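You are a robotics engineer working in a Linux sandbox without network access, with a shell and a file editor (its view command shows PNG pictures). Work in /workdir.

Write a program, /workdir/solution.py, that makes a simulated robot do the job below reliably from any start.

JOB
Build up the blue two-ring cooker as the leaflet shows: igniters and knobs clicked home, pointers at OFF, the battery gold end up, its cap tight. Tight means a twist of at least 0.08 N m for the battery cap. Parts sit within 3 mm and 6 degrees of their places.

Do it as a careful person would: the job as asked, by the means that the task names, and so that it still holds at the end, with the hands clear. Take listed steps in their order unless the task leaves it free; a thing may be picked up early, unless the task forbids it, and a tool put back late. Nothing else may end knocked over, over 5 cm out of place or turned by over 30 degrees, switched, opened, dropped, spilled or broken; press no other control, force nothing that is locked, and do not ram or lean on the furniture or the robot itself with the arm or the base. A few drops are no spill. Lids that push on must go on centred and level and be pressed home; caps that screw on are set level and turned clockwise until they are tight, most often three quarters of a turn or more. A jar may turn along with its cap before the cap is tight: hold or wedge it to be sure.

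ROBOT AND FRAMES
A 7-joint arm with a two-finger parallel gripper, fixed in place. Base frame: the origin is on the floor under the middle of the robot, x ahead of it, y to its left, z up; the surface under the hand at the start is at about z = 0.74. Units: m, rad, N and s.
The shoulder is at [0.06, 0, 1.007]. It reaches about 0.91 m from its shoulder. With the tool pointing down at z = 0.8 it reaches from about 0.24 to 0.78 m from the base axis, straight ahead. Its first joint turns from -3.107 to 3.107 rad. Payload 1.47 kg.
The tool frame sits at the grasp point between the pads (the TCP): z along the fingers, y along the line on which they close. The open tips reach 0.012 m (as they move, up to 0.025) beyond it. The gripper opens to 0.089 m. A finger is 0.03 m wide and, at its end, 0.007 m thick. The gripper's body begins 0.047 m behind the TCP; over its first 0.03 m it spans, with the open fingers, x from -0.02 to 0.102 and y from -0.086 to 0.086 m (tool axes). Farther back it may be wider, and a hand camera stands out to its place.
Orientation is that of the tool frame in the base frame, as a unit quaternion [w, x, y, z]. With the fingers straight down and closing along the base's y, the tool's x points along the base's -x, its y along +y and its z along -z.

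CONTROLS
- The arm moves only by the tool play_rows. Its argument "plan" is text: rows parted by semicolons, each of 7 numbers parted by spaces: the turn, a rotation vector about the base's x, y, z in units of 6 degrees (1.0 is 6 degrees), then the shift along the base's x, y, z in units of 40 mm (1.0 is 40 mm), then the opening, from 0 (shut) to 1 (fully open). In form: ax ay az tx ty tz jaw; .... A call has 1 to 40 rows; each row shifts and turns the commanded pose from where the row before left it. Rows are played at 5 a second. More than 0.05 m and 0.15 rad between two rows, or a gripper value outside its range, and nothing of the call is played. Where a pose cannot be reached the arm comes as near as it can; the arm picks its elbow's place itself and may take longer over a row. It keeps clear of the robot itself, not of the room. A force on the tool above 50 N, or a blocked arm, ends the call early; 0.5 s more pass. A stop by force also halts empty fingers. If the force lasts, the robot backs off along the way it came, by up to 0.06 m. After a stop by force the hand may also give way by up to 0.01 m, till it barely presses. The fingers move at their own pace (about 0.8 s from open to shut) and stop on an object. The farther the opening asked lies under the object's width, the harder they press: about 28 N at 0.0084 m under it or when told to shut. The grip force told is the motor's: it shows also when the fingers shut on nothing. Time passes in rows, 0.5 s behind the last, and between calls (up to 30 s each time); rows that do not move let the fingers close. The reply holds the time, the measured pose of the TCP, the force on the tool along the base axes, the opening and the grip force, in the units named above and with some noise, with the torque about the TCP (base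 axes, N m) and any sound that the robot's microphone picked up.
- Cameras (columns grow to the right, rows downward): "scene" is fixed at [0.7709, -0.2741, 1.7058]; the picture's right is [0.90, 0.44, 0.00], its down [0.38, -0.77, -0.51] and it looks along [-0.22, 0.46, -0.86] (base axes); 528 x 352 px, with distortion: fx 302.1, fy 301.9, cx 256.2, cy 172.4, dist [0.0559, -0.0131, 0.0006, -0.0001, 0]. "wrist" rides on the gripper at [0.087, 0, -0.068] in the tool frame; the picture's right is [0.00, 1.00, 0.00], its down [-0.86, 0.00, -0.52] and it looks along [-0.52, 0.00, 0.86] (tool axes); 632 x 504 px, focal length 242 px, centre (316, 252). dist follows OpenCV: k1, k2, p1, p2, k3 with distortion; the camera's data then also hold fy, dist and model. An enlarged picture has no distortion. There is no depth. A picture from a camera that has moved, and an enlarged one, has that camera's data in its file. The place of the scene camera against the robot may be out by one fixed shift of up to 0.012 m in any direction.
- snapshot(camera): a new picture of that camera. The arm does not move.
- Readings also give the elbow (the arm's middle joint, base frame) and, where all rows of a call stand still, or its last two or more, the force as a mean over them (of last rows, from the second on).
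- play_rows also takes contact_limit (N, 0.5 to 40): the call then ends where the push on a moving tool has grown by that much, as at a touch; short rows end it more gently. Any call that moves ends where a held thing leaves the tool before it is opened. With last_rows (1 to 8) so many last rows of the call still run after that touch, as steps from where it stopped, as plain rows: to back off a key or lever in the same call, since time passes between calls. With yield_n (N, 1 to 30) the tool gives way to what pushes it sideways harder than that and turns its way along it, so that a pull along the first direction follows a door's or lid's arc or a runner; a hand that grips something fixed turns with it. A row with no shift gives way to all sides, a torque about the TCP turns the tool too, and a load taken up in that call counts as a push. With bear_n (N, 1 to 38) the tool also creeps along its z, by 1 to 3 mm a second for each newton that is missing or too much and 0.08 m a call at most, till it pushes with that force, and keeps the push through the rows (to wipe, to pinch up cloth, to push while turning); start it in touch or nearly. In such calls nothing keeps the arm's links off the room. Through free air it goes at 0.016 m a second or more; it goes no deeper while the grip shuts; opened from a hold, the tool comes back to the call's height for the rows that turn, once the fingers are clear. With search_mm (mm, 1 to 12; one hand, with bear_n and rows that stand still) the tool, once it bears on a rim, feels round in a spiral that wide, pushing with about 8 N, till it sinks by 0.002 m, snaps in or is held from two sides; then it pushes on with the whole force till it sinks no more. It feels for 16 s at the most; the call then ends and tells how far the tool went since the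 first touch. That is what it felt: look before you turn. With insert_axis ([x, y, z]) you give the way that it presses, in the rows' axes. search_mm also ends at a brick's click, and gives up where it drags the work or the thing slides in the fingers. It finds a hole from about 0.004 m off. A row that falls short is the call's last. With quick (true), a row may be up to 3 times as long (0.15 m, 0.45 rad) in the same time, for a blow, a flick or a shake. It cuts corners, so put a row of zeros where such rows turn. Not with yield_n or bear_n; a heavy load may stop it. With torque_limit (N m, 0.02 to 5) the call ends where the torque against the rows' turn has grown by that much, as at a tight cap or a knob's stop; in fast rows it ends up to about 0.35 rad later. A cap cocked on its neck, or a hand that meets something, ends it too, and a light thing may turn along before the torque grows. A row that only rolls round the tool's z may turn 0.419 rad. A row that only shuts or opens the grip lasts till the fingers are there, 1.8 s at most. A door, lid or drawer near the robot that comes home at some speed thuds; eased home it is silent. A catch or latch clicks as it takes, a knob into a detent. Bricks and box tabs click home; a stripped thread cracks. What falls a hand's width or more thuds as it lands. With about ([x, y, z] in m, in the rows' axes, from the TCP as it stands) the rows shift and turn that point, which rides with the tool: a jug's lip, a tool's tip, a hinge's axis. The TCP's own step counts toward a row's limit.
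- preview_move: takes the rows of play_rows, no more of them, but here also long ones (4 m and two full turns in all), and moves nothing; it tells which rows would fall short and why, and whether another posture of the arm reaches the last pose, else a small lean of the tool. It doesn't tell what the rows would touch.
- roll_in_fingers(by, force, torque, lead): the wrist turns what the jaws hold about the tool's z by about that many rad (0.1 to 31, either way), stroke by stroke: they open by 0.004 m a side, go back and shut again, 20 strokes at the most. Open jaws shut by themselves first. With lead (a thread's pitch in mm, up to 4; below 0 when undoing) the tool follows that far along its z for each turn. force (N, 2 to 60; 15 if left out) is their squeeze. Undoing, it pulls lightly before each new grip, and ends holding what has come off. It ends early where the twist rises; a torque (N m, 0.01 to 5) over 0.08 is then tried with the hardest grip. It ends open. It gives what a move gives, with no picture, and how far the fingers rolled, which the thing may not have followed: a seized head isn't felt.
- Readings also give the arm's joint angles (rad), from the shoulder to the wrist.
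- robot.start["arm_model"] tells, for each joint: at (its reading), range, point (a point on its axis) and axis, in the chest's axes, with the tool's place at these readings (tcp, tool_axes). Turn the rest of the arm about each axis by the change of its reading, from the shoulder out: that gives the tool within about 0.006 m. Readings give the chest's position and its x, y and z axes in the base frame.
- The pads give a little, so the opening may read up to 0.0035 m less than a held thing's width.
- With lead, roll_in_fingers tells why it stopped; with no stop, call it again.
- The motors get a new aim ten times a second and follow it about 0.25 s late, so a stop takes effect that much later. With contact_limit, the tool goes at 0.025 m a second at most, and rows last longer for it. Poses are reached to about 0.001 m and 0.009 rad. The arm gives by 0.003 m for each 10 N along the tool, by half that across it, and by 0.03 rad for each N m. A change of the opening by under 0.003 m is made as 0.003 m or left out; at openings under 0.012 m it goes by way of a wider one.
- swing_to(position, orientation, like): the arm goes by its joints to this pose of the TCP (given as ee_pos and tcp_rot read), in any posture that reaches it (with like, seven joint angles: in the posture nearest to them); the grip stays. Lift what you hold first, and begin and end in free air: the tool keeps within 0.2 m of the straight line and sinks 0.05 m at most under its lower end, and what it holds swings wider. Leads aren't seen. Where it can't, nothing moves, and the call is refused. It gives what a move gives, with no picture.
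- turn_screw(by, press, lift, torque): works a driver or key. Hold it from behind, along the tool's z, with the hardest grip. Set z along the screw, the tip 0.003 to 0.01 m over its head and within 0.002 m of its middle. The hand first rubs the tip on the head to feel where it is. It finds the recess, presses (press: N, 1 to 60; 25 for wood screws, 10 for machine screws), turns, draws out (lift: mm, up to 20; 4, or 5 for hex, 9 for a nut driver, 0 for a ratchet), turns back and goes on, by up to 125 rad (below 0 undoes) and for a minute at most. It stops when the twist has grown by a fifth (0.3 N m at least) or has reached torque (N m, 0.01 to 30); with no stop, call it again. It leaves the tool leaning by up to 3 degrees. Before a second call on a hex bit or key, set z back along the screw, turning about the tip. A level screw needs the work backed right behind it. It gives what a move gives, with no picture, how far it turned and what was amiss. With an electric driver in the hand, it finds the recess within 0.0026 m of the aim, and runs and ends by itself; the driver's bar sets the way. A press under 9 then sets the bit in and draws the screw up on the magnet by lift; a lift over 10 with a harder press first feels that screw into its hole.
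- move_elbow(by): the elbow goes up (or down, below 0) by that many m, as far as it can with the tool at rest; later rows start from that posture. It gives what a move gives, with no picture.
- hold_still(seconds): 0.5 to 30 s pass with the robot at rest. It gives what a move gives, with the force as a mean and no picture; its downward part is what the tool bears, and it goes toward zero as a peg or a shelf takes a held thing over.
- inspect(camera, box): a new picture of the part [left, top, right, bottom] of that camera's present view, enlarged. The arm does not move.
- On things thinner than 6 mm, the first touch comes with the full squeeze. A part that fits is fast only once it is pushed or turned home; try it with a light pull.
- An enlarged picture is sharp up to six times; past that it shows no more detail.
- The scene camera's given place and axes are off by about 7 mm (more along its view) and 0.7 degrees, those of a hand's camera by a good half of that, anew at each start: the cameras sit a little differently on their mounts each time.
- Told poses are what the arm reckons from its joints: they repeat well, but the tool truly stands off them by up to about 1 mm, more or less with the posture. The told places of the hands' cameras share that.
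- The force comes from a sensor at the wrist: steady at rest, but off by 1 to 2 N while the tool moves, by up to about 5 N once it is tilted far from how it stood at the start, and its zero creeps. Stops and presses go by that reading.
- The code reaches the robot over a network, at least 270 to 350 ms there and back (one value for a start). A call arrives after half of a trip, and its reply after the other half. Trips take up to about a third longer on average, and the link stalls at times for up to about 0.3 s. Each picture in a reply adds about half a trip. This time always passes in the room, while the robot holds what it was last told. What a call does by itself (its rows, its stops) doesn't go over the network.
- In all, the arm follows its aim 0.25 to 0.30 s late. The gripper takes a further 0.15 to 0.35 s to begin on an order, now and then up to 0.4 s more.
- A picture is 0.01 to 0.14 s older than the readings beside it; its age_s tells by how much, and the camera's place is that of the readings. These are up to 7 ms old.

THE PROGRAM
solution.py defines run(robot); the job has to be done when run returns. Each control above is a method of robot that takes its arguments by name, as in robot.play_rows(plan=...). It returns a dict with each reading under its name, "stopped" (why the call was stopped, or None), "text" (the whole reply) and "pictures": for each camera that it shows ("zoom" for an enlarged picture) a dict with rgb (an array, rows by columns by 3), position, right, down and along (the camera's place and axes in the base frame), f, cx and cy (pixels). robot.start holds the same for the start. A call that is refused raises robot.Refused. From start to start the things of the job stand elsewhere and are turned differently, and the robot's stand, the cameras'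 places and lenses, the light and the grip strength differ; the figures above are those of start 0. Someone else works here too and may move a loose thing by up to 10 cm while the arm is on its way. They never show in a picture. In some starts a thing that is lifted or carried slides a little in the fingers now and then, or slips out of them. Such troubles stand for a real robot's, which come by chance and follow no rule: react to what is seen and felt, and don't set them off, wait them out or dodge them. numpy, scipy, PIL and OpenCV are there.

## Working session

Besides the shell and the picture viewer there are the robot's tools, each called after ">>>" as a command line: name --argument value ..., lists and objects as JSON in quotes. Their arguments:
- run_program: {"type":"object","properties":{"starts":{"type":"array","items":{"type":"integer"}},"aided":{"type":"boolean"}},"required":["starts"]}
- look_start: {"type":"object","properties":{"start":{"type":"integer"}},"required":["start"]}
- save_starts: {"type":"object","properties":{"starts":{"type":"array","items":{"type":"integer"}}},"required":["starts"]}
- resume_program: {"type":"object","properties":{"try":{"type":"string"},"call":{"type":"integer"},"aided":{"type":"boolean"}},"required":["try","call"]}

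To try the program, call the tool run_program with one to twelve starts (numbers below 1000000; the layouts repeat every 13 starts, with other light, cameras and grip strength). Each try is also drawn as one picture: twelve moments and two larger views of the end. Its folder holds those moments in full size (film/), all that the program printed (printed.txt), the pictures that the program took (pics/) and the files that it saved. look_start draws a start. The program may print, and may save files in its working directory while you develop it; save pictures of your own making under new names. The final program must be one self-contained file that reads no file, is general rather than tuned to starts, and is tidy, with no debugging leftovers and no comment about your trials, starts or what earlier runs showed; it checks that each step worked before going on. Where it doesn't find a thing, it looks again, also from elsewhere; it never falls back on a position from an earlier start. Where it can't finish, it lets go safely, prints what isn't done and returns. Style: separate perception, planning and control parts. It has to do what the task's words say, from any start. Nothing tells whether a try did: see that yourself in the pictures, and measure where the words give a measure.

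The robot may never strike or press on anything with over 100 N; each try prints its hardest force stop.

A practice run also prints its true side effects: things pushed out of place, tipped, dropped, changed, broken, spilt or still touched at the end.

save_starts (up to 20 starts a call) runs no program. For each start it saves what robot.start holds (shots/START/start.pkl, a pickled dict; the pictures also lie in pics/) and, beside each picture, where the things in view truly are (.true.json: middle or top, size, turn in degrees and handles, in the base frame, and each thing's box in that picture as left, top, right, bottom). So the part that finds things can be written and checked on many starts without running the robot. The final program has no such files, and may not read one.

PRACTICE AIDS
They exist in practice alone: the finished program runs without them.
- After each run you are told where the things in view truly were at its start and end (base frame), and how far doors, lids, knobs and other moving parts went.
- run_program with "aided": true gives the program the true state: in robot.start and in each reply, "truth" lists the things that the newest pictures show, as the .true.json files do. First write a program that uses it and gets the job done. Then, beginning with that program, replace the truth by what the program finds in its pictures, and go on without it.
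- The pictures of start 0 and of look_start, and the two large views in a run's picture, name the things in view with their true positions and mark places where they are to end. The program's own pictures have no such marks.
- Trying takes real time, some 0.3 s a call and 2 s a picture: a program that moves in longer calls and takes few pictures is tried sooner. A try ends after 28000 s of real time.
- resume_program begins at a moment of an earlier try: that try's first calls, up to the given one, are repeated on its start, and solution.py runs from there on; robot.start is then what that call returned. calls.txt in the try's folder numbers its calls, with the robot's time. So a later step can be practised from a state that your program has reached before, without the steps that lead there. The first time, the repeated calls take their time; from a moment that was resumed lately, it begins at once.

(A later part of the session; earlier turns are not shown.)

```bash
cd /workdir && ls -la runs/022_start76 runs/022_start76/pics | head -80; cat runs/022_start76/printed.txt | tail -60; ls -la solution.py
```

```text
runs/022_start76:
total 3708
drwxr-xr-x  4 agent agent    4096 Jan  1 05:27 .
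drwxr-xr-x 97 agent agent    4096 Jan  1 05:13 ..
-rw-r--r--  1 agent agent    9959 Jan  1  1970 calls.txt
drwxr-xr-x  2 agent agent    4096 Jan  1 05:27 film
-rw-r--r--  1 agent agent 1629023 Jan  1  1970 film.png
-rw-r--r--  1 agent agent    5541 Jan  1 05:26 log.txt
drwxr-xr-x  2 agent agent   12288 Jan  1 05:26 pics
-rw-r--r--  1 agent agent  377248 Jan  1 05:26 pics.pkl
-rw-r--r--  1 agent agent     151 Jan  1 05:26 printed.txt
-rw-r--r--  1 agent agent   85098 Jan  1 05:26 replies.txt
-rw-r--r--  1 agent agent  121041 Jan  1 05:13 solution.py
-rw-r--r--  1 agent agent 1521055 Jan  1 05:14 states.pkl

runs/022_start76/pics:
total 49500
drwxr-xr-x 2 agent agent  12288 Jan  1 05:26 .
drwxr-xr-x 4 agent agent   4096 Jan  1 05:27 ..
-rw-r--r-- 1 agent agent    201 Jan  1  1970 083_zoom.json
-rw-r--r-- 1 agent agent 411967 Jan  1  1970 083_zoom.png
-rw-r--r-- 1 agent agent    199 Jan  1  1970 088_zoom.json
-rw-r--r-- 1 agent agent 396704 Jan  1  1970 088_zoom.png
-rw-r--r-- 1 agent agent    200 Jan  1  1970 091_zoom.json
-rw-r--r-- 1 agent agent 384767 Jan  1  1970 091_zoom.png
-rw-r--r-- 1 agent agent    197 Jan  1  1970 099_zoom.json
-rw-r--r-- 1 agent agent 387468 Jan  1  1970 099_zoom.png
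-rw-r--r-- 1 agent agent    199 Jan  1  1970 103_zoom.json
-rw-r--r-- 1 agent agent 390449 Jan  1  1970 103_zoom.png
-rw-r--r-- 1 agent agent    198 Jan  1  1970 108_zoom.json
-rw-r--r-- 1 agent agent 428203 Jan  1  1970 108_zoom.png
-rw-r--r-- 1 agent agent    197 Jan  1  1970 111_zoom.json
-rw-r--r-- 1 agent agent 422415 Jan  1  1970 111_zoom.png
-rw-r--r-- 1 agent agent    200 Jan  1  1970 114_zoom.json
-rw-r--r-- 1 agent agent 420868 Jan  1  1970 114_zoom.png
-rw-r--r-- 1 agent agent    199 Jan  1  1970 118_zoom.json
-rw-r--r-- 1 agent agent 365926 Jan  1  1970 118_zoom.png
-rw-r--r-- 1 agent agent    196 Jan  1  1970 122_zoom.json
-rw-r--r-- 1 agent agent 353710 Jan  1  1970 122_zoom.png
-rw-r--r-- 1 agent agent    199 Jan  1  1970 125_zoom.json
-rw-r--r-- 1 agent agent 368987 Jan  1  1970 125_zoom.png
-rw-r--r-- 1 agent agent    202 Jan  1  1970 128_zoom.json
-rw-r--r-- 1 agent agent 367268 Jan  1  1970 128_zoom.png
-rw-r--r-- 1 agent agent    197 Jan  1  1970 132_zoom.json
-rw-r--r-- 1 agent agent 345033 Jan  1  1970 132_zoom.png
-rw-r--r-- 1 agent agent    201 Jan  1  1970 135_zoom.json
-rw-r--r-- 1 agent agent 352006 Jan  1  1970 135_zoom.png
-rw-r--r-- 1 agent agent    201 Jan  1  1970 139_zoom.json
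-rw-r--r-- 1 agent agent 404916 Jan  1  1970 139_zoom.png
-rw-r--r-- 1 agent agent    202 Jan  1  1970 142_zoom.json
-rw-r--r-- 1 agent agent 410587 Jan  1  1970 142_zoom.png
-rw-r--r-- 1 agent agent    199 Jan  1  1970 146_zoom.json
-rw-r--r-- 1 agent agent 417039 Jan  1  1970 146_zoom.png
-rw-r--r-- 1 agent agent    198 Jan  1  1970 149_zoom.json
-rw-r--r-- 1 agent agent 399940 Jan  1  1970 149_zoom.png
-rw-r--r-- 1 agent agent    201 Jan  1  1970 153_zoom.json
-rw-r--r-- 1 agent agent 402300 Jan  1  1970 153_zoom.png
-rw-r--r-- 1 agent agent    199 Jan  1  1970 156_zoom.json
-rw-r--r-- 1 agent agent 432761 Jan  1  1970 156_zoom.png
-rw-r--r-- 1 agent agent    201 Jan  1  1970 159_zoom.json
-rw-r--r-- 1 agent agent 415692 Jan  1  1970 159_zoom.png
-rw-r--r-- 1 agent agent    199 Jan  1  1970 162_zoom.json
-rw-r--r-- 1 agent agent 419595 Jan  1  1970 162_zoom.png
-rw-r--r-- 1 agent agent    198 Jan  1  1970 166_zoom.json
-rw-r--r-- 1 agent agent 445566 Jan  1  1970 166_zoom.png
-rw-r--r-- 1 agent agent    192 Jan  1  1970 169_zoom.json
-rw-r--r-- 1 agent agent 398091 Jan  1  1970 169_zoom.png
-rw-r--r-- 1 agent agent    197 Jan  1  1970 172_zoom.json
-rw-r--r-- 1 agent agent 410752 Jan  1  1970 172_zoom.png
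-rw-r--r-- 1 agent agent    200 Jan  1  1970 175_zoom.json
-rw-r--r-- 1 agent agent 399870 Jan  1  1970 175_zoom.png
-rw-r--r-- 1 agent agent    201 Jan  1  1970 179_zoom.json
-rw-r--r-- 1 agent agent 408321 Jan  1  1970 179_zoom.png
-rw-r--r-- 1 agent agent    201 Jan  1  1970 182_zoom.json
-rw-r--r-- 1 agent agent 400266 Jan  1  1970 182_zoom.png
-rw-r--r-- 1 agent agent    203 Jan  1  1970 185_zoom.json
-rw-r--r-- 1 agent agent 426385 Jan  1  1970 185_zoom.png
-rw-r--r-- 1 agent agent    203 Jan  1  1970 188_zoom.json
-rw-r--r-- 1 agent agent 385603 Jan  1  1970 188_zoom.png
-rw-r--r-- 1 agent agent    203 Jan  1  1970 192_zoom.json
^^^^^^^^^
  File "solution.py", line 1866, in find
    raise Stuck(f"the {part.kind.name} was not found")
<run_path>.Stuck: the igniter was not found

-rw-r--r-- 1 agent agent 115031 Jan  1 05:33 solution.py
```

```bash
cd /workdir && cat src/14_terrain* src/15_kin* src/20_cam*
```

```text
class Terrain:
    """A map of the heights of all that stands on the table, drawn in the cooker's frame."""

    CORNER = np.array([-0.8, -0.5])
    CELLS = (1600, 1100)
    SIGHT_STEPS = np.geomspace(1.5 * MM, 0.13, 26)

    def __init__(self, cooker, things=()):
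        self.cooker, self.to_cooker = cooker, inverse(cooker)
        self.ground = np.full(self.CELLS, TABLE_LEVEL, np.float32)
        for outline, level in ((BOARD_OUTLINE, BOARD_LEVEL), (BODY_OUTLINE, 0), (PLATE_OUTLINE, PLATE_LEVEL)):
            self.ground[self._block(outline)] = level
        heights = self.ground.copy()
        for outline, level in KEEP_OUT:
            heights[self._block(outline)] = level
        self.things = list(things)
        clouds = [shape.cloud + at for shape, at in FIXTURES]
        points = np.vstack(clouds + [apply(self.to_cooker @ frame, shape.cloud) for shape, frame in things])
        np.maximum.at(heights, self._cells(points), points[:, 2].astype(np.float32))
        self._widened = {0: cv2.morphologyEx(heights, cv2.MORPH_CLOSE, np.ones((3, 3)))}

    def _cells(self, points):
        cells = np.clip(((points[..., :2] - self.CORNER) / MM + 0.5).astype(int), 0, np.array(self.CELLS) - 1)
        return cells[..., 0], cells[..., 1]

    def _block(self, outline):
        return tuple(slice(first, last + 1) for first, last in self._cells(outline))

    def on_ground(self, places):
        """The points on the table, the board or the cooker at these places of the cooker's frame."""
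        return apply(self.cooker, np.c_[places, self.ground[self._cells(places)]])

    def is_over_table(self, points):
        return apply(self.to_cooker, points)[..., 1] > TABLE_FRONT - 3 * MM

    def is_over_cooker(self, point):
        return self.ground[self._cells(apply(self.to_cooker, point))] > BOARD_LEVEL / 2

    def levels_near(self, point, distance):
        """The heights on which a thing near the point may rest."""
        place = apply(self.to_cooker, point)[:2]
        levels = np.unique(self.ground[self._block(np.array([place - distance, place + distance]))])
        levels = levels[(levels > BOARD_LEVEL / 2) == self.is_over_cooker(point)]
        if levels[-1] > PLATE_LEVEL / 2:
            levels = np.r_[levels, BURNERS[0, 2]]
        top = self._heights(0)[self._cells(place)]
        if top > levels[-1] + 3 * MM:
            levels = np.r_[levels, top]
        return levels + self.cooker[2, 3]

    def _heights(self, spread):
        if spread not in self._widened:
            kernel = round_kernel(spread) if spread < 8 else np.ones((2 * spread + 1, 2 * spread + 1), np.uint8)
            self._widened[spread] = cv2.dilate(self._widened[0], kernel)
        return self._widened[spread]

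    def clearance(self, points, spread=0):
        """How high the points stand over all that lies within `spread` millimetres of them."""
        points = apply(self.to_cooker, points)
        return points[..., 2] - self._heights(spread)[self._cells(points)]

    def room(self, tools, points, spread):
        """The least clearance of points that ride on the tool, for each of the tool's poses."""
        return self.clearance(carried(tools, points), spread).min(1)

    def shifted_room(self, points, shifts, spread):
        """The least clearance of the points, for each shift of them all."""
        points, shifts = apply(self.to_cooker, points), shifts @ self.cooker[:3, :3]
        places = np.ravel_multi_index(self._cells(points), self.CELLS)
        steps = np.round(shifts[:, :2] / MM).astype(int) @ [self.CELLS[1], 1]
        heights = self._heights(spread).take(places + steps[:, None], mode="clip")
        return (np.float32(points[:, 2]) - heights).min(1) + shifts[:, 2]

    def hides(self, eyes, points, spread=0):
        """Whether something stands between the eyes and the points."""
        sight = points[..., None, :] + unit(eyes - points)[:, None] * self.SIGHT_STEPS[:, None]
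        return (self.clearance(sight, spread) < -0.5 * MM).any(1)

    def bare_spots(self):
        """Points on the board and the cooker, and how far the bare flat ground reaches round each."""
        bare = (self._heights(1) - self.ground < 0.5 * MM) & (self.ground > TABLE_LEVEL + MM)
        bare &= self.ground == cv2.erode(self.ground, np.ones((3, 3)))
        radii = cv2.distanceTransform(np.uint8(bare), cv2.DIST_L2, 5) * MM
        places = grid(*[spaced(low, high, 8 * MM) for low, high in BOARD_OUTLINE.T])
        return self.on_ground(places), radii[self._cells(places)]


class Kinematics:
    """The arm as a chain of turning joints. Its methods take many postures or poses at once."""

    JOINT_MARGIN = 0.12

    def __init__(self, start):
        model = start["arm_model"]
        chest = pose(start["chest position"], np.transpose(start["chest axes"]))
        self.rest = np.array(model["at"])
        self.low, self.high = np.transpose(model["range"]) + [[self.JOINT_MARGIN], [-self.JOINT_MARGIN]]
        self.points = apply(chest, model["point"])
        self.axes = unit(np.array(model["axis"]) @ chest[:3, :3].T)
        self.tool = chest @ pose(model["tcp"], turn(turn_vector(np.transpose(model["tool_axes"]))))
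        self.shoulder = self.points[0]
        self._twists = np.zeros((7, 4, 4))
        self._twists[:, :3, :3] = np.cross(np.eye(3), self.axes[:, None])
        self._twists[:, :3, 3] = np.cross(self.points, self.axes)

    def forward(self, joints):
        """The tool's poses, and a point and the direction of each joint's axis."""
        angles = (joints - self.rest)[:, :, None, None]
        links = np.eye(4) + np.sin(angles) * self._twists + (1 - np.cos(angles)) * (self._twists @ self._twists)
        for index in range(1, 7):
            links[:, index] = links[:, index - 1] @ links[:, index]
        points = (links[..., :3, :3] @ self.points[..., None])[..., 0] + links[..., :3, 3]
        return links[:, -1] @ self.tool, points, (links[..., :3, :3] @ self.axes[..., None])[..., 0]

    def solve(self, tools, seeds=None):
        """Postures with the elbow up for the tool's poses, and whether each reaches its pose."""
        joints = self._seeds(tools) if seeds is None else np.tile(seeds, (len(tools) // len(np.atleast_2d(seeds)), 1))
        for step in range(26):
            reached, points, axes = self.forward(joints)
            twist = turn_vector(tools[:, :3, :3] @ reached[:, :3, :3].transpose(0, 2, 1))
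            error = np.c_[tools[:, :3, 3] - reached[:, :3, 3], 0.3 * twist]
            slopes = np.concatenate([np.cross(axes, reached[:, None, :3, 3] - points), 0.3 * axes], 2)
            drift = -joints * [0, 0, 0.3, 0, 0.08, 0, 0] * (step < 18)
            wanted = error - np.einsum("nj,njk->nk", drift, slopes)
            damped = slopes.transpose(0, 2, 1) @ slopes + 3e-4 * np.eye(6)
            change = drift + (slopes @ np.linalg.solve(damped, wanted[..., None]))[..., 0]
            joints = joints + change / np.maximum(1, abs(change).max(1, keepdims=True) / 0.5)
            joints[:, 6] = (joints[:, 6] + np.pi) % (2 * np.pi) - np.pi
            joints[:, :6] = np.clip(joints[:, :6], self.low[:6], self.high[:6])
        return joints, (np.linalg.norm(error, axis=1) < 0.5 * MM) & (abs(joints[:, 6]) < self.high[6])

    def _seeds(self, tools):
        wrists = tools[:, :3, 3] - 0.25 * tools[:, :3, 2] - self.shoulder
        joints = np.tile([0, 0.3, 0, 1.5, 0, 1.2, 0], (len(tools), 1))
        joints[:, 0] = np.arctan2(wrists[:, 1], wrists[:, 0])
        relative = self.forward(joints)[0][:, :3, :3].transpose(0, 2, 1) @ tools[:, :3, :3]
        roll = np.arctan2(relative[:, 1, 0] - relative[:, 0, 1], relative[:, 0, 0] + relative[:, 1, 1])
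        joints[:, 6] = roll * np.sign(self.axes[6] @ self.tool[:3, 2])
        return joints

    @staticmethod
    def strain(joints):
        """How awkward postures are: stretched, leaning back, with a straight or twisted wrist, or near a stop."""
        excess = [abs(joints[:, 2]) - 0.5, -0.45 - joints[:, 1], joints[:, 3] - 2.45, 0.65 - joints[:, 3],
                  abs(joints[:, 4]) - 1.3, 0.45 - abs(joints[:, 5]), joints[:, 5] - 2.5, abs(joints[:, 6]) - 2.6]
        return 2 * np.maximum(0, excess).sum(0)


# ======================================================================================
# Perception: pictures, the cooker's place and the camera's mount
# ======================================================================================

def ramp(values, low, high):
    return np.clip((values - low) / (high - low), 0, 1)


def find_edges(image, faintest=0.004):
    """Per pixel: how surely a sharp edge runs there, times 1 and times the cosine and sine of its doubled angle."""
    smooth = cv2.GaussianBlur(np.log(image.astype(np.float32) + 45), (0, 0), 0.8)
    across, down = (cv2.Sobel(smooth, cv2.CV_32F, *order, scale=1 / 8) for order in ((1, 0), (0, 1)))
    cosine, sine = (across ** 2 - down ** 2).mean(2), (2 * across * down).mean(2)
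    size = np.sqrt(np.hypot(cosine, sine)) + 1e-6
    sharp = np.maximum(0, size - 0.8 * cv2.GaussianBlur(size, (0, 0), 2.5))
    noise = max(faintest, 1.6 * float(np.median(size)))
    strength = sharp ** 2 / (sharp ** 2 + noise ** 2) * (size / cv2.dilate(size, np.ones((3, 3)))) ** 2
    return np.dstack([strength, strength * cosine / size ** 2, strength * sine / size ** 2])


class View:
    """A picture with the pose of its camera; `correction` is the error of the camera's mount."""

    def __init__(self, picture, correction=None, mount=None, gap=Hand.OPEN):
        self.rgb, self.gap = picture["rgb"], gap
        self.focal, self.centre = picture["f"], np.array([picture["cx"], picture["cy"]]) - 0.5
        if picture.get("dist") is not None:
            lens = np.array([[self.focal, 0, self.centre[0]], [0, self.focal, self.centre[1]], [0, 0, 1]])
            self.rgb = cv2.undistort(self.rgb, lens, np.array(picture["dist"], float))
        axes = np.transpose([picture["right"], picture["down"], picture["along"]])
        self.told = pose(picture["position"], turn(turn_vector(axes)))
        self.camera = self.told if correction is None else self.told @ correction
        self.tool = None if mount is None else self.told @ inverse(mount)
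        self.size = np.array(self.rgb.shape[1::-1])

    @property
    def eye(self):
        return self.camera[:3, 3]

    def project(self, points):
        seen = (points - self.eye) @ self.camera[:3, :3]
        return self.focal * seen[..., :2] / np.maximum(seen[..., 2:], 0.01) + self.centre

    def rays(self, pixels):
        slopes = (np.asarray(pixels) - self.centre) / self.focal
        return np.concatenate([slopes, np.ones_like(slopes[..., :1])], -1) @ self.camera[:3, :3].T

    def on_level(self, pixels, height):
        rays = self.rays(pixels)
        return self.eye + rays * (height - self.eye[2]) / np.minimum(rays[..., 2:], -1e-3)

    def pixel_size(self, point):
        return (point - self.eye) @ self.camera[:3, 2] / self.focal

    def holds(self, pixels, border=2):
        return ((pixels >= border) & (pixels < self.size - 1 - border)).all(-1)

    def shows(self, points):
        """Which of the points are in the picture and not behind the hand."""
        to_tool = inverse(self.tool)
        behind = Hand.hides(apply(to_tool, self.eye), apply(to_tool, points), self.gap, 0.6 * MM)
        return self.holds(self.project(points)) & ~behind

    def covered_by(self, solids, clouds, margin):
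        """A mask of the pixels near convex solids, given by their corners, and near clouds of points."""
        mask = np.zeros(self.size[::-1], np.uint8)
        for corners in solids:
            cv2.fillConvexPoly(mask, cv2.convexHull(self.project(corners).astype(np.int32)), 1)
        for cloud in clouds:
            pixels = self.project(cloud)
            mask[*np.round(pixels[self.holds(pixels, 0)]).astype(int).T[::-1]] = 1
        return cv2.dilate(mask, round_kernel(min(round(margin / self.table_pixel), 20))) > 0

    @cached_property
    def table_pixel(self):
        return self.pixel_size(self.on_level(self.size / 2, TABLE_HEIGHT))

    def _prevailing(self, thumbnail):
        """The colour that prevails round each pixel, from a thumbnail of the picture."""
        window = 2 * int(np.clip(0.06 / self.table_pixel / 8, 4, 40)) + 1
        medians = cv2.medianBlur(cv2.copyMakeBorder(thumbnail, *[window] * 4, cv2.BORDER_REFLECT), window)
        return cv2.resize(medians[window:-window, window:-window], tuple(self.size))

    @cached_property
    def colours(self):
        """How well each pixel fits each of the parts' colours, from 0 to 1, in the light of its surroundings."""
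        image = cv2.GaussianBlur(self.rgb, (0, 0), 0.8)
        thumbnail = cv2.resize(image, None, fx=1 / 8, fy=1 / 8, interpolation=cv2.INTER_AREA)
        blue, without_blue = blue_mask(thumbnail), thumbnail.copy()
        if not blue.all():
            without_blue[blue] = np.median(thumbnail[~blue], axis=0)
        levels, surroundings, ground = (np.log(each.astype(np.float32) + 20) for each in
                                        (image, self._prevailing(thumbnail), self._prevailing(without_blue)))
        reddish, yellowish = levels[..., 0] - levels[..., 1], levels[..., 1] - levels[..., 2]
        cooler, lighter = ground[..., 0] - ground[..., 2] - reddish - yellowish, (levels - surroundings).mean(2)
        grey = ramp(reddish, 0.24, 0.14) * ramp(yellowish, 0.24, 0.14) * ramp(yellowish, -0.5, -0.3)
        pale = grey * np.maximum(ramp(cooler, 0.02, 0.14) * ramp(lighter, -0.5, -0.25), ramp(lighter, 0.4, 0.7))
        glare = ramp(np.minimum(levels.min(2), ground[..., 2]), 5.46, 5.56)  # burnt out: it may be white or not
        return {"red": ramp(reddish, 0.3, 0.45) * ramp(yellowish, 0.4, 0.25),
                "brass": ramp(yellowish, 0.27, 0.45) * ramp(reddish, 0.02, 0.12),
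                "green": ramp(yellowish - reddish, 0.12, 0.26) * ramp(reddish, 0.14, 0.06),
                "dark": grey * ramp(lighter, -0.25, -0.55),
                "pale": np.maximum(pale, 0.5 * glare),
                "white": grey * ramp(lighter, -0.15, 0.15),
                "glare": glare}

    @cached_property
    def strong_edges(self):
        return find_edges(self.rgb, 0.015)

    def detail(self, mask):
        """How much edge runs in several directions near each pixel; a straight edge counts for little."""
        edges = cv2.GaussianBlur(self.strong_edges * mask[..., None], (0, 0), min(6 * MM / self.table_pixel, 25))
        return edges[..., 0] - 0.85 * np.hypot(edges[..., 1], edges[..., 2])


def blue_mask(rgb):
    red, green, blue = rgb.astype(np.float32).transpose(2, 0, 1)
    return (blue > 1.45 * red + 12) & (blue > 1.12 * green)


def blue_spot(view):
    """Where the largest blue patch of a picture lies at the cooker's height, or None."""
    mask = cv2.morphologyEx(blue_mask(view.rgb).astype(np.uint8), cv2.MORPH_OPEN, np.ones((3, 3)))
    count, labels = cv2.connectedComponents(mask)
    best, best_size = None, 60
    for label in range(1, count):
        points = view.on_level(np.argwhere(labels == label)[:, ::-1], TABLE_HEIGHT - TABLE_LEVEL)
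        spot = np.median(points, axis=0)
        if len(points) > best_size and 0.2 < np.hypot(*spot[:2]) < 1.0:
            best, best_size = spot, len(points)
    return best


def white_dots(view, height):
    """The pixels of round white spots on blue, and their diameters if they lie at that height."""
    red = view.rgb[..., 0].astype(np.float32)
    reach = int(np.clip(9 * MM / view.pixel_size(view.on_level(view.size / 2, height)), 4, 60))
    window = np.ones((2 * reach + 1, 2 * reach + 1), np.uint8)
    contrast = red - cv2.morphologyEx(cv2.GaussianBlur(red, (0, 0), 1), cv2.MORPH_OPEN, window)
    mask = (contrast > np.maximum(20, 0.5 * cv2.dilate(contrast, np.ones((7, 7))))).astype(np.uint8)
    bluish = view.rgb[..., 2] > 1.15 * red
    pixels, diameters = [], []
    for contour in cv2.findContours(mask, cv2.RETR_LIST, cv2.CHAIN_APPROX_NONE)[0]:
        rim = contour[:, 0].astype(float)
        if len(rim) < 10 or not view.holds(rim, 6).all():
            continue
        on_panel = view.on_level(rim, height)
        radii = np.linalg.norm(on_panel - on_panel.mean(0), axis=1)
        diameter = 2 * radii.mean() + view.pixel_size(on_panel[0])
        if not 3.5 * MM < diameter < 12 * MM or radii.std() > 0.13 * radii.mean():
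            continue
        inside = cv2.drawContours(np.zeros_like(mask), [contour], -1, 1, -1)
        near = cv2.dilate(inside, round_kernel(2)) > 0
        ring = (cv2.dilate(inside, round_kernel(5)) > 0) & ~near
        if mask[inside > 0].mean() < 0.95 or bluish[ring].mean() < 0.7:
            continue
        dark, light = np.median(red[ring]), np.median(red[inside > 0])
        weights = np.clip(2 * (red[near] - dark) / max(light - dark, 1) - 0.5, 0, 1)
        pixels.append(np.average(np.argwhere(near)[:, ::-1], axis=0, weights=weights + 1e-9))
        diameters.append(diameter)
    return np.reshape(pixels, (-1, 2)), np.array(diameters)


def cooker_from_dots(view):
    """The cooker's rough pose from the two large and two small dots on its panel, or None."""
    height = TABLE_HEIGHT - TABLE_LEVEL
    pixels, diameters = white_dots(view, height)
    points = view.on_level(pixels, height)
    span = PANEL_DOTS[2] - PANEL_DOTS[0]
    best, best_error = None, 5 * MM
    for left, right in grid(*[np.flatnonzero(diameters > 7 * MM)] * 2):
        scale = np.linalg.norm(points[right] - points[left]) / np.linalg.norm(span)
        if abs(scale - 1) > 0.12:
            continue
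        rotation = shortest_turn(span, points[right] - points[left])
        expected = points[left] + scale * (PANEL_DOTS - PANEL_DOTS[0]) @ rotation.T
        error = np.linalg.norm(expected[:, None] - points, axis=2).min(1).max()
        if error < best_error and rotation[2, 2] > 0:
            first_dot = view.eye + (points[left] - view.eye) / scale
            best, best_error = pose(first_dot - rotation @ PANEL_DOTS[0], rotation), error
    return best


def sighted_dots(view, cooker, correction, tolerance):
    """The panel's dots that a picture shows near their expected places, as (told camera, dot, ray) triples."""
    view.camera = view.told @ correction
    pixels, diameters = white_dots(view, cooker[2, 3])
    points = view.on_level(pixels, cooker[2, 3])
    sightings = []
    for index, dot in enumerate(PANEL_DOTS):
        misses = np.linalg.norm(points - apply(cooker, dot), axis=1) + ((diameters > 7 * MM) == index % 2)
        if len(misses) and misses.min() < tolerance:
            sightings.append((view.told, dot, np.append((pixels[misses.argmin()] - view.centre) / view.focal, 1)))
    return sightings


def adjust_cooker(sightings, cooker):
    """Fits the cooker's pose and the mount's error to the sightings; also gives how far each one is missed."""
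    cameras, dots, rays = (np.array(column) for column in zip(*sightings))

    def unpack(values):
        return shifted(cooker @ pose(rotation=turn(Z * values[3])), values[:3]), nudge(values[4:])

    def misses(values):
        frame, error = unpack(values)
        true = cameras @ error
        seen = np.einsum("ni,nij->nj", apply(frame, dots) - true[:, :3, 3], true[:, :3, :3])
        return seen[:, :2] - rays[:, :2] * seen[:, 2:]

    def residuals(values):
        return np.r_[misses(values).ravel() / (0.15 * MM), values[4:7] / (5 * MM), values[7:] / 0.01]

    fit = least_squares(residuals, np.zeros(10), loss="soft_l1", f_scale=2, x_scale=MM)
    return *unpack(fit.x), np.linalg.norm(misses(fit.x), axis=1)


def calibration(views, cooker):
    """The cooker's pose, the mount's error and the number of sightings that agree, starting from a rough pose."""
    correction, misses = np.eye(4), np.zeros(0)
    for tolerance in (35 * MM, 10 * MM, 3 * MM):
        sightings = [sighting for view in views for sighting in sighted_dots(view, cooker, correction, tolerance)]
        if sightings:
            cooker, correction, misses = adjust_cooker(sightings, cooker)
    return cooker, correction, np.sum(misses < MM)
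```

```bash
cd /workdir && cat src/22_match* src/30_space*
```

```text
# ======================================================================================
# Perception: matching shapes to pictures
# ======================================================================================

# How far a shape may shift and turn while it is fitted.
FREE = np.array([10 * MM, 10 * MM, 10 * MM, 0.3, 0.3, 0.3])
HELD_FIRMLY = np.array([0.7 * MM, 0.5 * MM, 1.2 * MM, 0.01, 0.02, 0.01])
HELD_LOOSELY = np.array([1.5 * MM, 0.7 * MM, 4 * MM, 0.015, 0.08, 0.015])
# Slides in the fingers that are tried: across and down in millimetres, and a tip in degrees.
SLIDES = np.r_[grid([0], [-7, -3, 0, 3, 7], [-5, 0, 5]), grid([0], [0, 4], [-33, -25, -17, -10, 10, 17, 25, 33]),
               grid([-4, 4], [-3, 3], [0])]


class Cutout:
    """A view's surroundings of a point, at a scale that suits a shape, with the edges in them."""

    BINS = 12

    def __init__(self, view, point, reach, shape):
        self.view = view
        native = view.pixel_size(point)
        self.pixel = max(min(shape.size / 170, 0.6 * MM), 0.8 * native)
        self.scale = native / self.pixel
        half = int(1.1 * (reach + shape.size / 2) / self.pixel) + 8
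        self.origin = view.project(point) - half / self.scale
        self.side = 2 * half + 1
        self.edges = find_edges(self.resampled(view.rgb))

    def resampled(self, image):
        image = cv2.GaussianBlur(image.astype(np.float32), (0, 0), max(0.3, 0.45 / self.scale))
        warp = np.c_[np.eye(2) * self.scale, -self.origin * self.scale]
        return cv2.warpAffine(image, warp, (self.side, self.side), borderMode=cv2.BORDER_REPLICATE)

    def project(self, points):
        return (self.view.project(points) - self.origin) * self.scale

    def outline(self, shape, frame, step, terrain):
        """The shape's visible edges: their points in space, their pixels and their normals in the picture.

        With a terrain, those that it or the hand hides are left out.
        """
        points, tangents = shape.outline(apply(inverse(frame), self.view.eye), step)
        points, tangents = apply(frame, points), tangents @ frame[:3, :3].T
        if terrain is not None:
            seen = self.view.shows(points) & ~terrain.hides(self.view.eye, points)
            points, tangents = points[seen], tangents[seen]
        pixels = self.project(points)
        along = unit(self.project(points + 0.1 * MM * tangents) - pixels)
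        return points, pixels, along[:, ::-1] * [1, -1]

    def responses(self, pixels, normals, offsets):
        """How surely an edge with each normal lies at each offset along that normal."""
        spots = (pixels[:, None] + normals[:, None] * offsets[:, None]).astype(np.float32)
        strength, cosine, sine = cv2.remap(self.edges, spots, None, cv2.INTER_LINEAR).transpose(2, 0, 1)
        agreement = cosine * (normals[:, :1] ** 2 - normals[:, 1:] ** 2) + sine * 2 * normals[:, :1] * normals[:, 1:]
        return strength * np.maximum(0, agreement / (strength + 1e-6)) ** 4

    def coarse_edges(self, factor):
        """Maps, smaller by the factor, of how surely an edge of each direction runs nearby."""
        strength, cosine, sine = self.edges.transpose(2, 0, 1)
        maps = []
        for angle in around(self.BINS):
            agreement = np.maximum(0, (cosine * np.cos(angle) + sine * np.sin(angle)) / (strength + 1e-6))
            response = cv2.GaussianBlur((strength * agreement ** 3).astype(np.float32), (0, 0), 0.7)
            spread = cv2.GaussianBlur(cv2.dilate(response, round_kernel(factor // 2 + 1)), (0, 0), 0.6 * factor)
            maps.append(spread[::factor, ::factor])
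        return np.array(maps)


def visible_patches(kind, frame, eye):
    """The colours of a part that face the eye, each with its points in space."""
    own_eye = apply(inverse(frame), eye)
    return [(colour, apply(frame, points[kind.shape.shows(own_eye, points)])) for colour, points in kind.patches]


def rough_poses(kind, cutouts, point, reach, levels):
    """For each rotation, the best pose in which the part rests on one of the levels near the point; best first."""
    shape = kind.shape
    cell = min(shape.size / 45, 2.2 * MM)
    across = np.arange(-reach, reach + cell / 2, cell)
    offsets = grid(across, across, np.array(levels) - levels[0])
    layers = []
    for cutout in cutouts:
        factor = max(1, round(cell / cutout.pixel))
        colours = [cv2.blur(cutout.resampled(cutout.view.colours[colour]), (factor, factor))[::factor, ::factor]
                   for colour, _ in kind.patches]
        layers.append((cutout, factor, np.array([*cutout.coarse_edges(factor), *colours])))
    found = []
    for rotation in kind.rests:
        middle = np.r_[point[:2], levels[0] - ((shape.sparse - shape.middle) @ rotation[2]).min()]
        frame = pose(middle - rotation @ shape.middle, rotation)
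        total = 0
        for cutout, factor, maps in layers:
            _, pixels, normals = cutout.outline(shape, frame, 2 * cell, None)
            layer = np.round(np.arctan2(normals[:, 1], normals[:, 0]) / np.pi * cutout.BINS).astype(int) % cutout.BINS
            weights = np.full(len(layer), 1 / max(1, len(layer)))
            for index, (_, points) in enumerate(visible_patches(kind, frame, cutout.view.eye)):
                pixels, layer = np.r_[pixels, cutout.project(points)], np.r_[layer, [cutout.BINS + index] * len(points)]
                weights = np.r_[weights, np.full(len(points), 0.25 / len(kind.patches) / max(1, len(points)))]
            shifts = np.round((cutout.project(middle + offsets) - cutout.project(middle)) / factor).astype(int)
            low = shifts.min(0)
            windows = sliding_window_view(maps, np.ptp(shifts, axis=0)[::-1] + 1, axis=(1, 2))
            corners = np.clip(np.round(pixels / factor).astype(int) + low, 0, np.array(windows.shape[2:0:-1]) - 1)
            scores = np.tensordot(weights.astype(np.float32), windows[layer.astype(int), *corners.T[::-1]], 1)
            total = total + scores[*(shifts - low).T[::-1]]
        found.append((total.max(), shifted(frame, offsets[total.argmax()])))
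    return [frame for _, frame in sorted(found, key=lambda entry: -entry[0])]


def refine(shape, frame, cutouts, terrain, spread=FREE, capture=None, pivot=None):
    """Draws the shape's outline onto the edges of all pictures; gives its pose and each picture's own shift.

    `spread` tells how far the part may shift along and turn about each axis of the pivot. Several pictures never
    agree exactly, so each may also shift a little by itself; and each may grow, as size tells little of distance.
    """
    finest = 1.1 * max(cutout.pixel for cutout in cutouts)
    capture = capture or max(min(shape.size / 30, 3 * MM), 1.5 * finest)
    pivot = pose(apply(frame, shape.middle)) if pivot is None else pivot
    axes = pivot[:3, :3]
    slack = [0.35 * MM, 0.35 * MM, 0.01] if len(cutouts) > 1 else [1e-6, 1e-6, 0.5 * MM / shape.size]
    stiffness = 1 / np.r_[spread, np.tile(slack, len(cutouts))] ** 2
    state = np.zeros(len(stiffness))
    for width in np.r_[np.geomspace(capture, finest, 9), finest, finest]:
        normal, pull = np.diag(stiffness), -stiffness * state
        for index, cutout in enumerate(cutouts):
            points, pixels, normals = cutout.outline(shape, frame, shape.size / 50, terrain)
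            if len(points) == 0:
                continue
            own = slice(6 + 3 * index, 9 + 3 * index)
            slopes = np.zeros((len(points), len(state)))
            for axis in range(3):
                moved = cutout.project(points + 0.1 * MM * axes[:, axis]) - pixels
                slopes[:, axis] = np.sum(moved * normals, axis=1) * cutout.pixel / (0.1 * MM)
            slopes[:, 3:6] = np.cross((points - pivot[:3, 3]) @ axes, slopes[:, :3])
            slopes[:, own] = np.c_[normals, np.sum((pixels - pixels.mean(0)) * normals, axis=1) * cutout.pixel]
            pixels = pixels + normals * (slopes[:, own] @ state[own])[:, None] / cutout.pixel
            offsets = np.linspace(-2.5, 2.5, int(7 * width / cutout.pixel) + 2) * width
            weights = cutout.responses(pixels, normals, offsets / cutout.pixel) * np.exp(-0.5 * (offsets / width) ** 2)
            misses = 1.4 * weights @ offsets / (weights.sum(1) + 1e-6)
            trust = 100 * weights.max(1) / len(points) / width ** 2
            normal, pull = normal + slopes.T @ (slopes * trust[:, None]), pull + slopes.T @ (trust * misses)
        step = np.linalg.solve(normal, pull)
        state += step
        frame = pivot @ nudge(step) @ inverse(pivot) @ frame
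        pivot = shifted(pivot, axes @ step[:3])
    return frame, state[6:].reshape(-1, 3)[:, :2]


@dataclass(eq=False)
class Match:
    """A part's pose, with the shares of its outline and of its main colour that the pictures bear out."""

    frame: np.ndarray
    edges: float
    colours: float
    weight: float = 0.0                 # how much it explains; ranks poses in the same pictures
    in_sight: float = 1.0               # the share of its outline that nothing hides

    @property
    def score(self):
        """Ranks matches at different places."""
        return self.edges * (0.5 + min(self.colours, 0.6))

    @property
    def convincing(self):
        return self.edges > 0.44 and self.colours > 0.25 or self.edges > 0.53 and self.colours > 0.1


def rate(kind, frame, cutouts, shifts, terrain):
    shape, offsets = kind.shape, np.linspace(-1.5, 1.5, 7)
    found, visible, whole, evidence, colours = 0, 0, 1e-6, 0, {colour: [] for colour, _ in kind.patches}
    for cutout, shift in zip(cutouts, shifts):
        view = cutout.view
        points, pixels, normals = cutout.outline(shape, frame, shape.size / 70, None)
        if len(points) == 0:
            continue
        weights = np.where(shape.on_silhouette(*(apply(inverse(frame), p) for p in (view.eye, points))), 1, 0.4)
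        bearings = (normals @ [1, 1j]) ** 2
        lengthwise = np.real(bearings * np.conj(np.average(bearings, weights=weights)))
        weights *= np.maximum(0.2, 1 - 1.3 * lengthwise)  # any straight edge would pass for a long side
        shown = view.shows(points) & ~terrain.hides(view.eye, points)
        near = (cutout.responses(pixels + shift / cutout.pixel, normals, offsets) * np.exp(-0.12 * offsets ** 2)).max(1)
        found, visible, whole = found + near @ (weights * shown), visible + weights @ shown, whole + weights.sum()
        crowding = np.exp(-cdist(pixels, pixels, "sqeuclidean") * (cutout.pixel * 70 / shape.size) ** 2).sum(1)
        evidence += (near - 0.2) @ (shown / crowding)
        for colour, points in visible_patches(kind, frame, view.eye):
            pixels = view.project(points[view.shows(points) & ~terrain.hides(view.eye, points)])
            colours[colour] += list(view.colours[colour][*np.round(pixels).astype(int).T[::-1]])
    if "pale" in colours and terrain.is_over_cooker(kind.middle(frame)):
        colours["pale"] = []  # the steel top is just as pale
    shares = [np.mean(values) if values else 0.4 for values in colours.values()]
    weight = max(evidence, 0) * (1 + min(np.mean(shares), 0.6))
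    return Match(frame, found / max(visible, 0.35 * whole), shares[0], weight, visible / whole)


def best_match(kind, frames, cutouts, terrain, spread=FREE, pivot=None):
    fits = [refine(kind.shape, frame, cutouts, terrain, spread, pivot=pivot) for frame in frames]
    matches = [rate(kind, frame, cutouts, shifts, terrain) for frame, shifts in fits]
    return max(matches, key=lambda match: match.weight)


def locate(kind, views, point, reach, terrain, hints=()):
    """The pose of a part of that kind, near the point or one of the hinted poses, that fits the pictures best."""
    cutouts = [Cutout(view, point, reach, kind.shape) for view in views]
    levels = terrain.levels_near(point, reach + kind.shape.size / 2)
    frames = rough_poses(kind, cutouts, point, reach, levels)
    other_way_up = [frame for frame in frames if frame[:3, 2] @ frames[0][:3, 2] < -0.5]
    match = best_match(kind, [*hints, *frames[:5], *other_way_up[:1]], cutouts, terrain)
    flipped = best_match(kind, [match.frame @ kind.shape.flip], cutouts, terrain)
    foot, flipped_foot = (apply(each.frame, kind.shape.sparse)[:, 2].min() for each in (match, flipped))
    return flipped if flipped.weight > 1.1 * match.weight and flipped_foot > min(foot, levels[0]) - 8 * MM else match


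def locate_held(kind, frame, view, terrain):
    """The pose of a part that is expected at `frame` in the fingers, where it may have slid down or tipped."""
    cloud = apply(inverse(view.tool) @ frame, kind.shape.cloud)
    pinched = cloud[Hand.on_pads(cloud, view.gap)]
    downhill = unit(Z - view.tool[2, :3] * [1, 0, 1])
    pinch = view.tool @ pose(pinched.mean(0) if len(pinched) else cloud.mean(0), turn(Y * np.arcsin(downhill[0])))
    cutouts = [Cutout(view, kind.middle(frame), 12 * MM, kind.shape)]
    firm = best_match(kind, [frame], cutouts, terrain, HELD_FIRMLY, pinch)
    frames = [pinch @ pose(np.array([across, 0, down]) * MM, turn(Y * tip * DEG)) @ inverse(pinch) @ frame
              for across, down, tip in SLIDES]
    loose = best_match(kind, frames, cutouts, terrain, HELD_LOOSELY, pinch)
    return loose if loose.edges > firm.edges + 0.06 else firm


class Behind:
    """Stands in for a terrain where a held part may hide things as well."""

    def __init__(self, terrain, shape, frame):
        self.terrain, self.shape, self.to_shape = terrain, shape, inverse(frame)

    def hides(self, eye, points):
        eye_there, points_there = apply(self.to_shape, eye), apply(self.to_shape, points)
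        sight = points_there[:, None] + unit(eye_there - points_there)[:, None] * spaced(0, 0.1, 1.5 * MM)[:, None]
        return self.terrain.hides(eye, points) | self.shape.contains(sight).any(1)


def likely_spots(kind, views, terrain, area, ignored):
    """How strongly and where the pictures show the colour and the busy edges of a part that is not known yet.

    `ignored` names what is passed over: the "cooker" and the known parts, only the "parts", or "nothing".
    """
    cell = 2 * MM
    axes = [np.arange(low, high, cell) for low, high in area.T]
    ground = terrain.on_ground(grid(*axes)).reshape(len(axes[0]), len(axes[1]), 3)
    piled = -terrain.clearance(ground)
    points = ground + Z * (piled + kind.showiest_height)[..., None]
    radius = round(kind.shape.radius / cell)
    inner = ring_kernel(radius - 4 if kind is SUPPORT else 0, radius + 1)
    outer = ring_kernel(radius + 3, radius + 8)
    body = [apply(terrain.cooker, grid(*BODY_OUTLINE.T, [BOARD_LEVEL, 0]))] if ignored == "cooker" else []
    parts = [apply(frame, shape.cloud) for shape, frame in terrain.things if ignored != "nothing" or shape is kind.shape]
    fixtures = [apply(terrain.cooker, shape.sparse + at) for shape, at in FIXTURES
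                if ignored != "nothing" and shape is not DISC_SHAPE]
    rims = [apply(terrain.cooker, RIMS)] if ignored != "nothing" else []
    total, weight = np.zeros(piled.shape), np.zeros(piled.shape)
    for view in views:
        fingers = [apply(view.tool, grid(*box.T)) for box in Hand.finger_boxes(view.gap)[[0, 1, 4, 5]]]
        free = ~view.covered_by(fingers + body, parts, 3 * MM)
        on_table = free & terrain.is_over_table(view.on_level(np.indices(view.size).T, TABLE_HEIGHT))
        unexplained = ~view.covered_by([], fixtures, 2.5 * MM) * np.where(view.covered_by([], rims, 4 * MM), 0.3, 1)
        layers = [free, on_table * sum(view.colours[colour] for colour, _ in kind.patches if colour != "white"),
                  view.detail(on_table * unexplained), view.colours["glare"]]
        maps = cv2.remap(cv2.blur(np.float32(np.dstack(layers)), (3, 3)), np.float32(view.project(points)), None,
                         cv2.INTER_LINEAR)
        seen, colour, detail, glare = cv2.split(cv2.filter2D(maps, -1, inner))
        standing_out = np.maximum(colour - cv2.filter2D(maps[..., 1], -1, outer), 0.5 * glare)
        total += seen ** 2 * (standing_out + 0.15) * (detail + 0.003)
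        weight += seen ** 2
    likeness = np.float32(total / (weight + 0.5))
    peaks = (likeness == cv2.dilate(likeness, round_kernel(max(8, radius // 2)))) & (likeness > 0.001)
    peaks &= piled < 45 * MM
    return sorted(zip(likeness[peaks], points[peaks]), key=lambda entry: -entry[0])


def find_parts(kind, views, terrain, area, ignored, ruled_out=()):
    """Yields matches of that kind in the area of the cooker's frame, likeliest first."""
    merits, places = {}, []
    spots = [(likeness, spot) for likeness, spot in likely_spots(kind, views, terrain, area, ignored)
             if all(np.linalg.norm((spot - other)[:2]) > 12 * MM for other in ruled_out)]
    for likeness, spot in spots[:20]:
        while merits and max(merits.values()) > 0.65 * np.sqrt(likeness):
            best = max(merits, key=merits.get)
            del merits[best]
            yield best
        good = [view for view in views if view.shows(spot[None])[0] and not terrain.hides(view.eye, spot[None])[0]]
        good.sort(key=lambda view: np.abs(view.project(spot) / view.size - 0.5).max())
        if good and all(np.linalg.norm((spot - place)[:2]) > kind.shape.radius for place in places):
            match = locate(kind, good[:2], spot, 6 * MM + 0.3 * kind.shape.height, terrain)
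            middle = kind.middle(match.frame)
            if all(np.linalg.norm(middle - place) > 4 * MM for place in (*places, *ruled_out)):
                merits[match] = match.score * np.sqrt(likeness)
                places.append(middle)
    yield from sorted(merits, key=merits.get, reverse=True)


# ======================================================================================
# Planning: free space, ways through it and places to look from
# ======================================================================================

class Space:
    """Tells where the arm can go, and by which way."""

    COLUMN_RADIUS = 0.115
    LINK_RADIUS = 0.06
    TRAVEL_ROOM = 0.02
    LOOKOUT_RINGS = ((88, 1), (75, 8), (62, 12), (50, 16), (38, 16))

    def __init__(self, kinematics, terrain):
        self.kinematics, self.terrain = kinematics, terrain

    def postures(self, tools, gap=Hand.OPEN):
        """A posture for each pose and its cost, which is infinite where the arm can't go or would hit something."""
        joints, reached = self.kinematics.solve(tools)
        points = self.kinematics.forward(joints)[1]
        links = np.stack([points[:, 5], (2 * points[:, 5] + points[:, 3]) / 3, carried(tools, -0.24 * Z[None])[:, 0]], 1)
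        reached &= self.terrain.clearance(links, 55).min(1) > self.LINK_RADIUS
        hand = carried(tools, Hand.body_points(gap)[::7]) - self.kinematics.shoulder
        reached &= np.hypot(hand[..., 0], hand[..., 1]).min(1) > self.COLUMN_RADIUS
        reached &= joints[:, 1] > -0.75
        return joints, np.where(reached, self.kinematics.strain(joints), np.inf)

    def way(self, start, joints, goal, goal_joints, riders):
        """Poses from start to goal that turn the wrist the right way round and lift the riders over the terrain."""
        count = int(max(np.linalg.norm(goal[:3, 3] - start[:3, 3]) / 0.03, abs(goal_joints - joints).max() / 0.1)) + 2
        path = self.kinematics.forward(np.linspace(joints, goal_joints, count))[0]
        line = np.linspace(start[:3, 3], goal[:3, 3], count)
        outward = (line - self.kinematics.shoulder) * [1, 1, 0]
        radii = np.linalg.norm(outward, axis=1)
        least = np.minimum(np.linspace(radii[0], radii[-1], count), 0.45)
        path[:, :3, 3] = line + unit(outward) * np.maximum(0, least - radii)[:, None]
        path[0], path[-1] = start, goal
        lift = np.maximum(0, self.TRAVEL_ROOM - self.terrain.room(path, riders, 20))
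        lift = np.max([lift, np.r_[lift[1:], 0], np.r_[0, lift[:-1]]], axis=0)
        heights = path[:, 2, 3] + lift
        path[:, 2, 3] = np.minimum(np.maximum.accumulate(heights), np.maximum.accumulate(heights[::-1])[::-1])
        return [*path, goal]

    def lookouts(self, point, distance, mount, joints, wish, heading):
        """Poses and postures that have the point in the free part of the picture, best first.

        `wish` gives a cost for each direction from the point to the camera; the tool's x is drawn to `heading`.
        """
        directions = np.array([direction_at(azimuth, rise * DEG) for rise, count in self.LOOKOUT_RINGS
                               for azimuth in around(count)])
        costs = wish(directions)
        aim = mount[:3, :3] @ unit(np.array([0, -0.3, 1]))
        tools, tool_costs = [], []
        for index in np.argsort(costs)[:28]:
            upright = shortest_turn(-Z, -directions[index]) @ FINGERS_DOWN @ shortest_turn(aim, Z)
            for rotation in turn(np.outer(around(10), directions[index])) @ upright:
                tools.append(pose(point + distance * directions[index] - rotation @ mount[:3, 3], rotation))
                tool_costs.append(costs[index])
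        tools = np.array(tools)
        postures, strain = self.postures(tools)
        free = self.terrain.room(tools, Hand.outer_points(Hand.OPEN), 20) > self.TRAVEL_ROOM
        total = strain + tool_costs + 0.06 * abs(postures - joints).sum(1) - tools[:, :3, 0] @ heading
        total[~free] = np.inf
        return [(tools[index], postures[index]) for index in np.argsort(total)[:12] if np.isfinite(total[index])]
```

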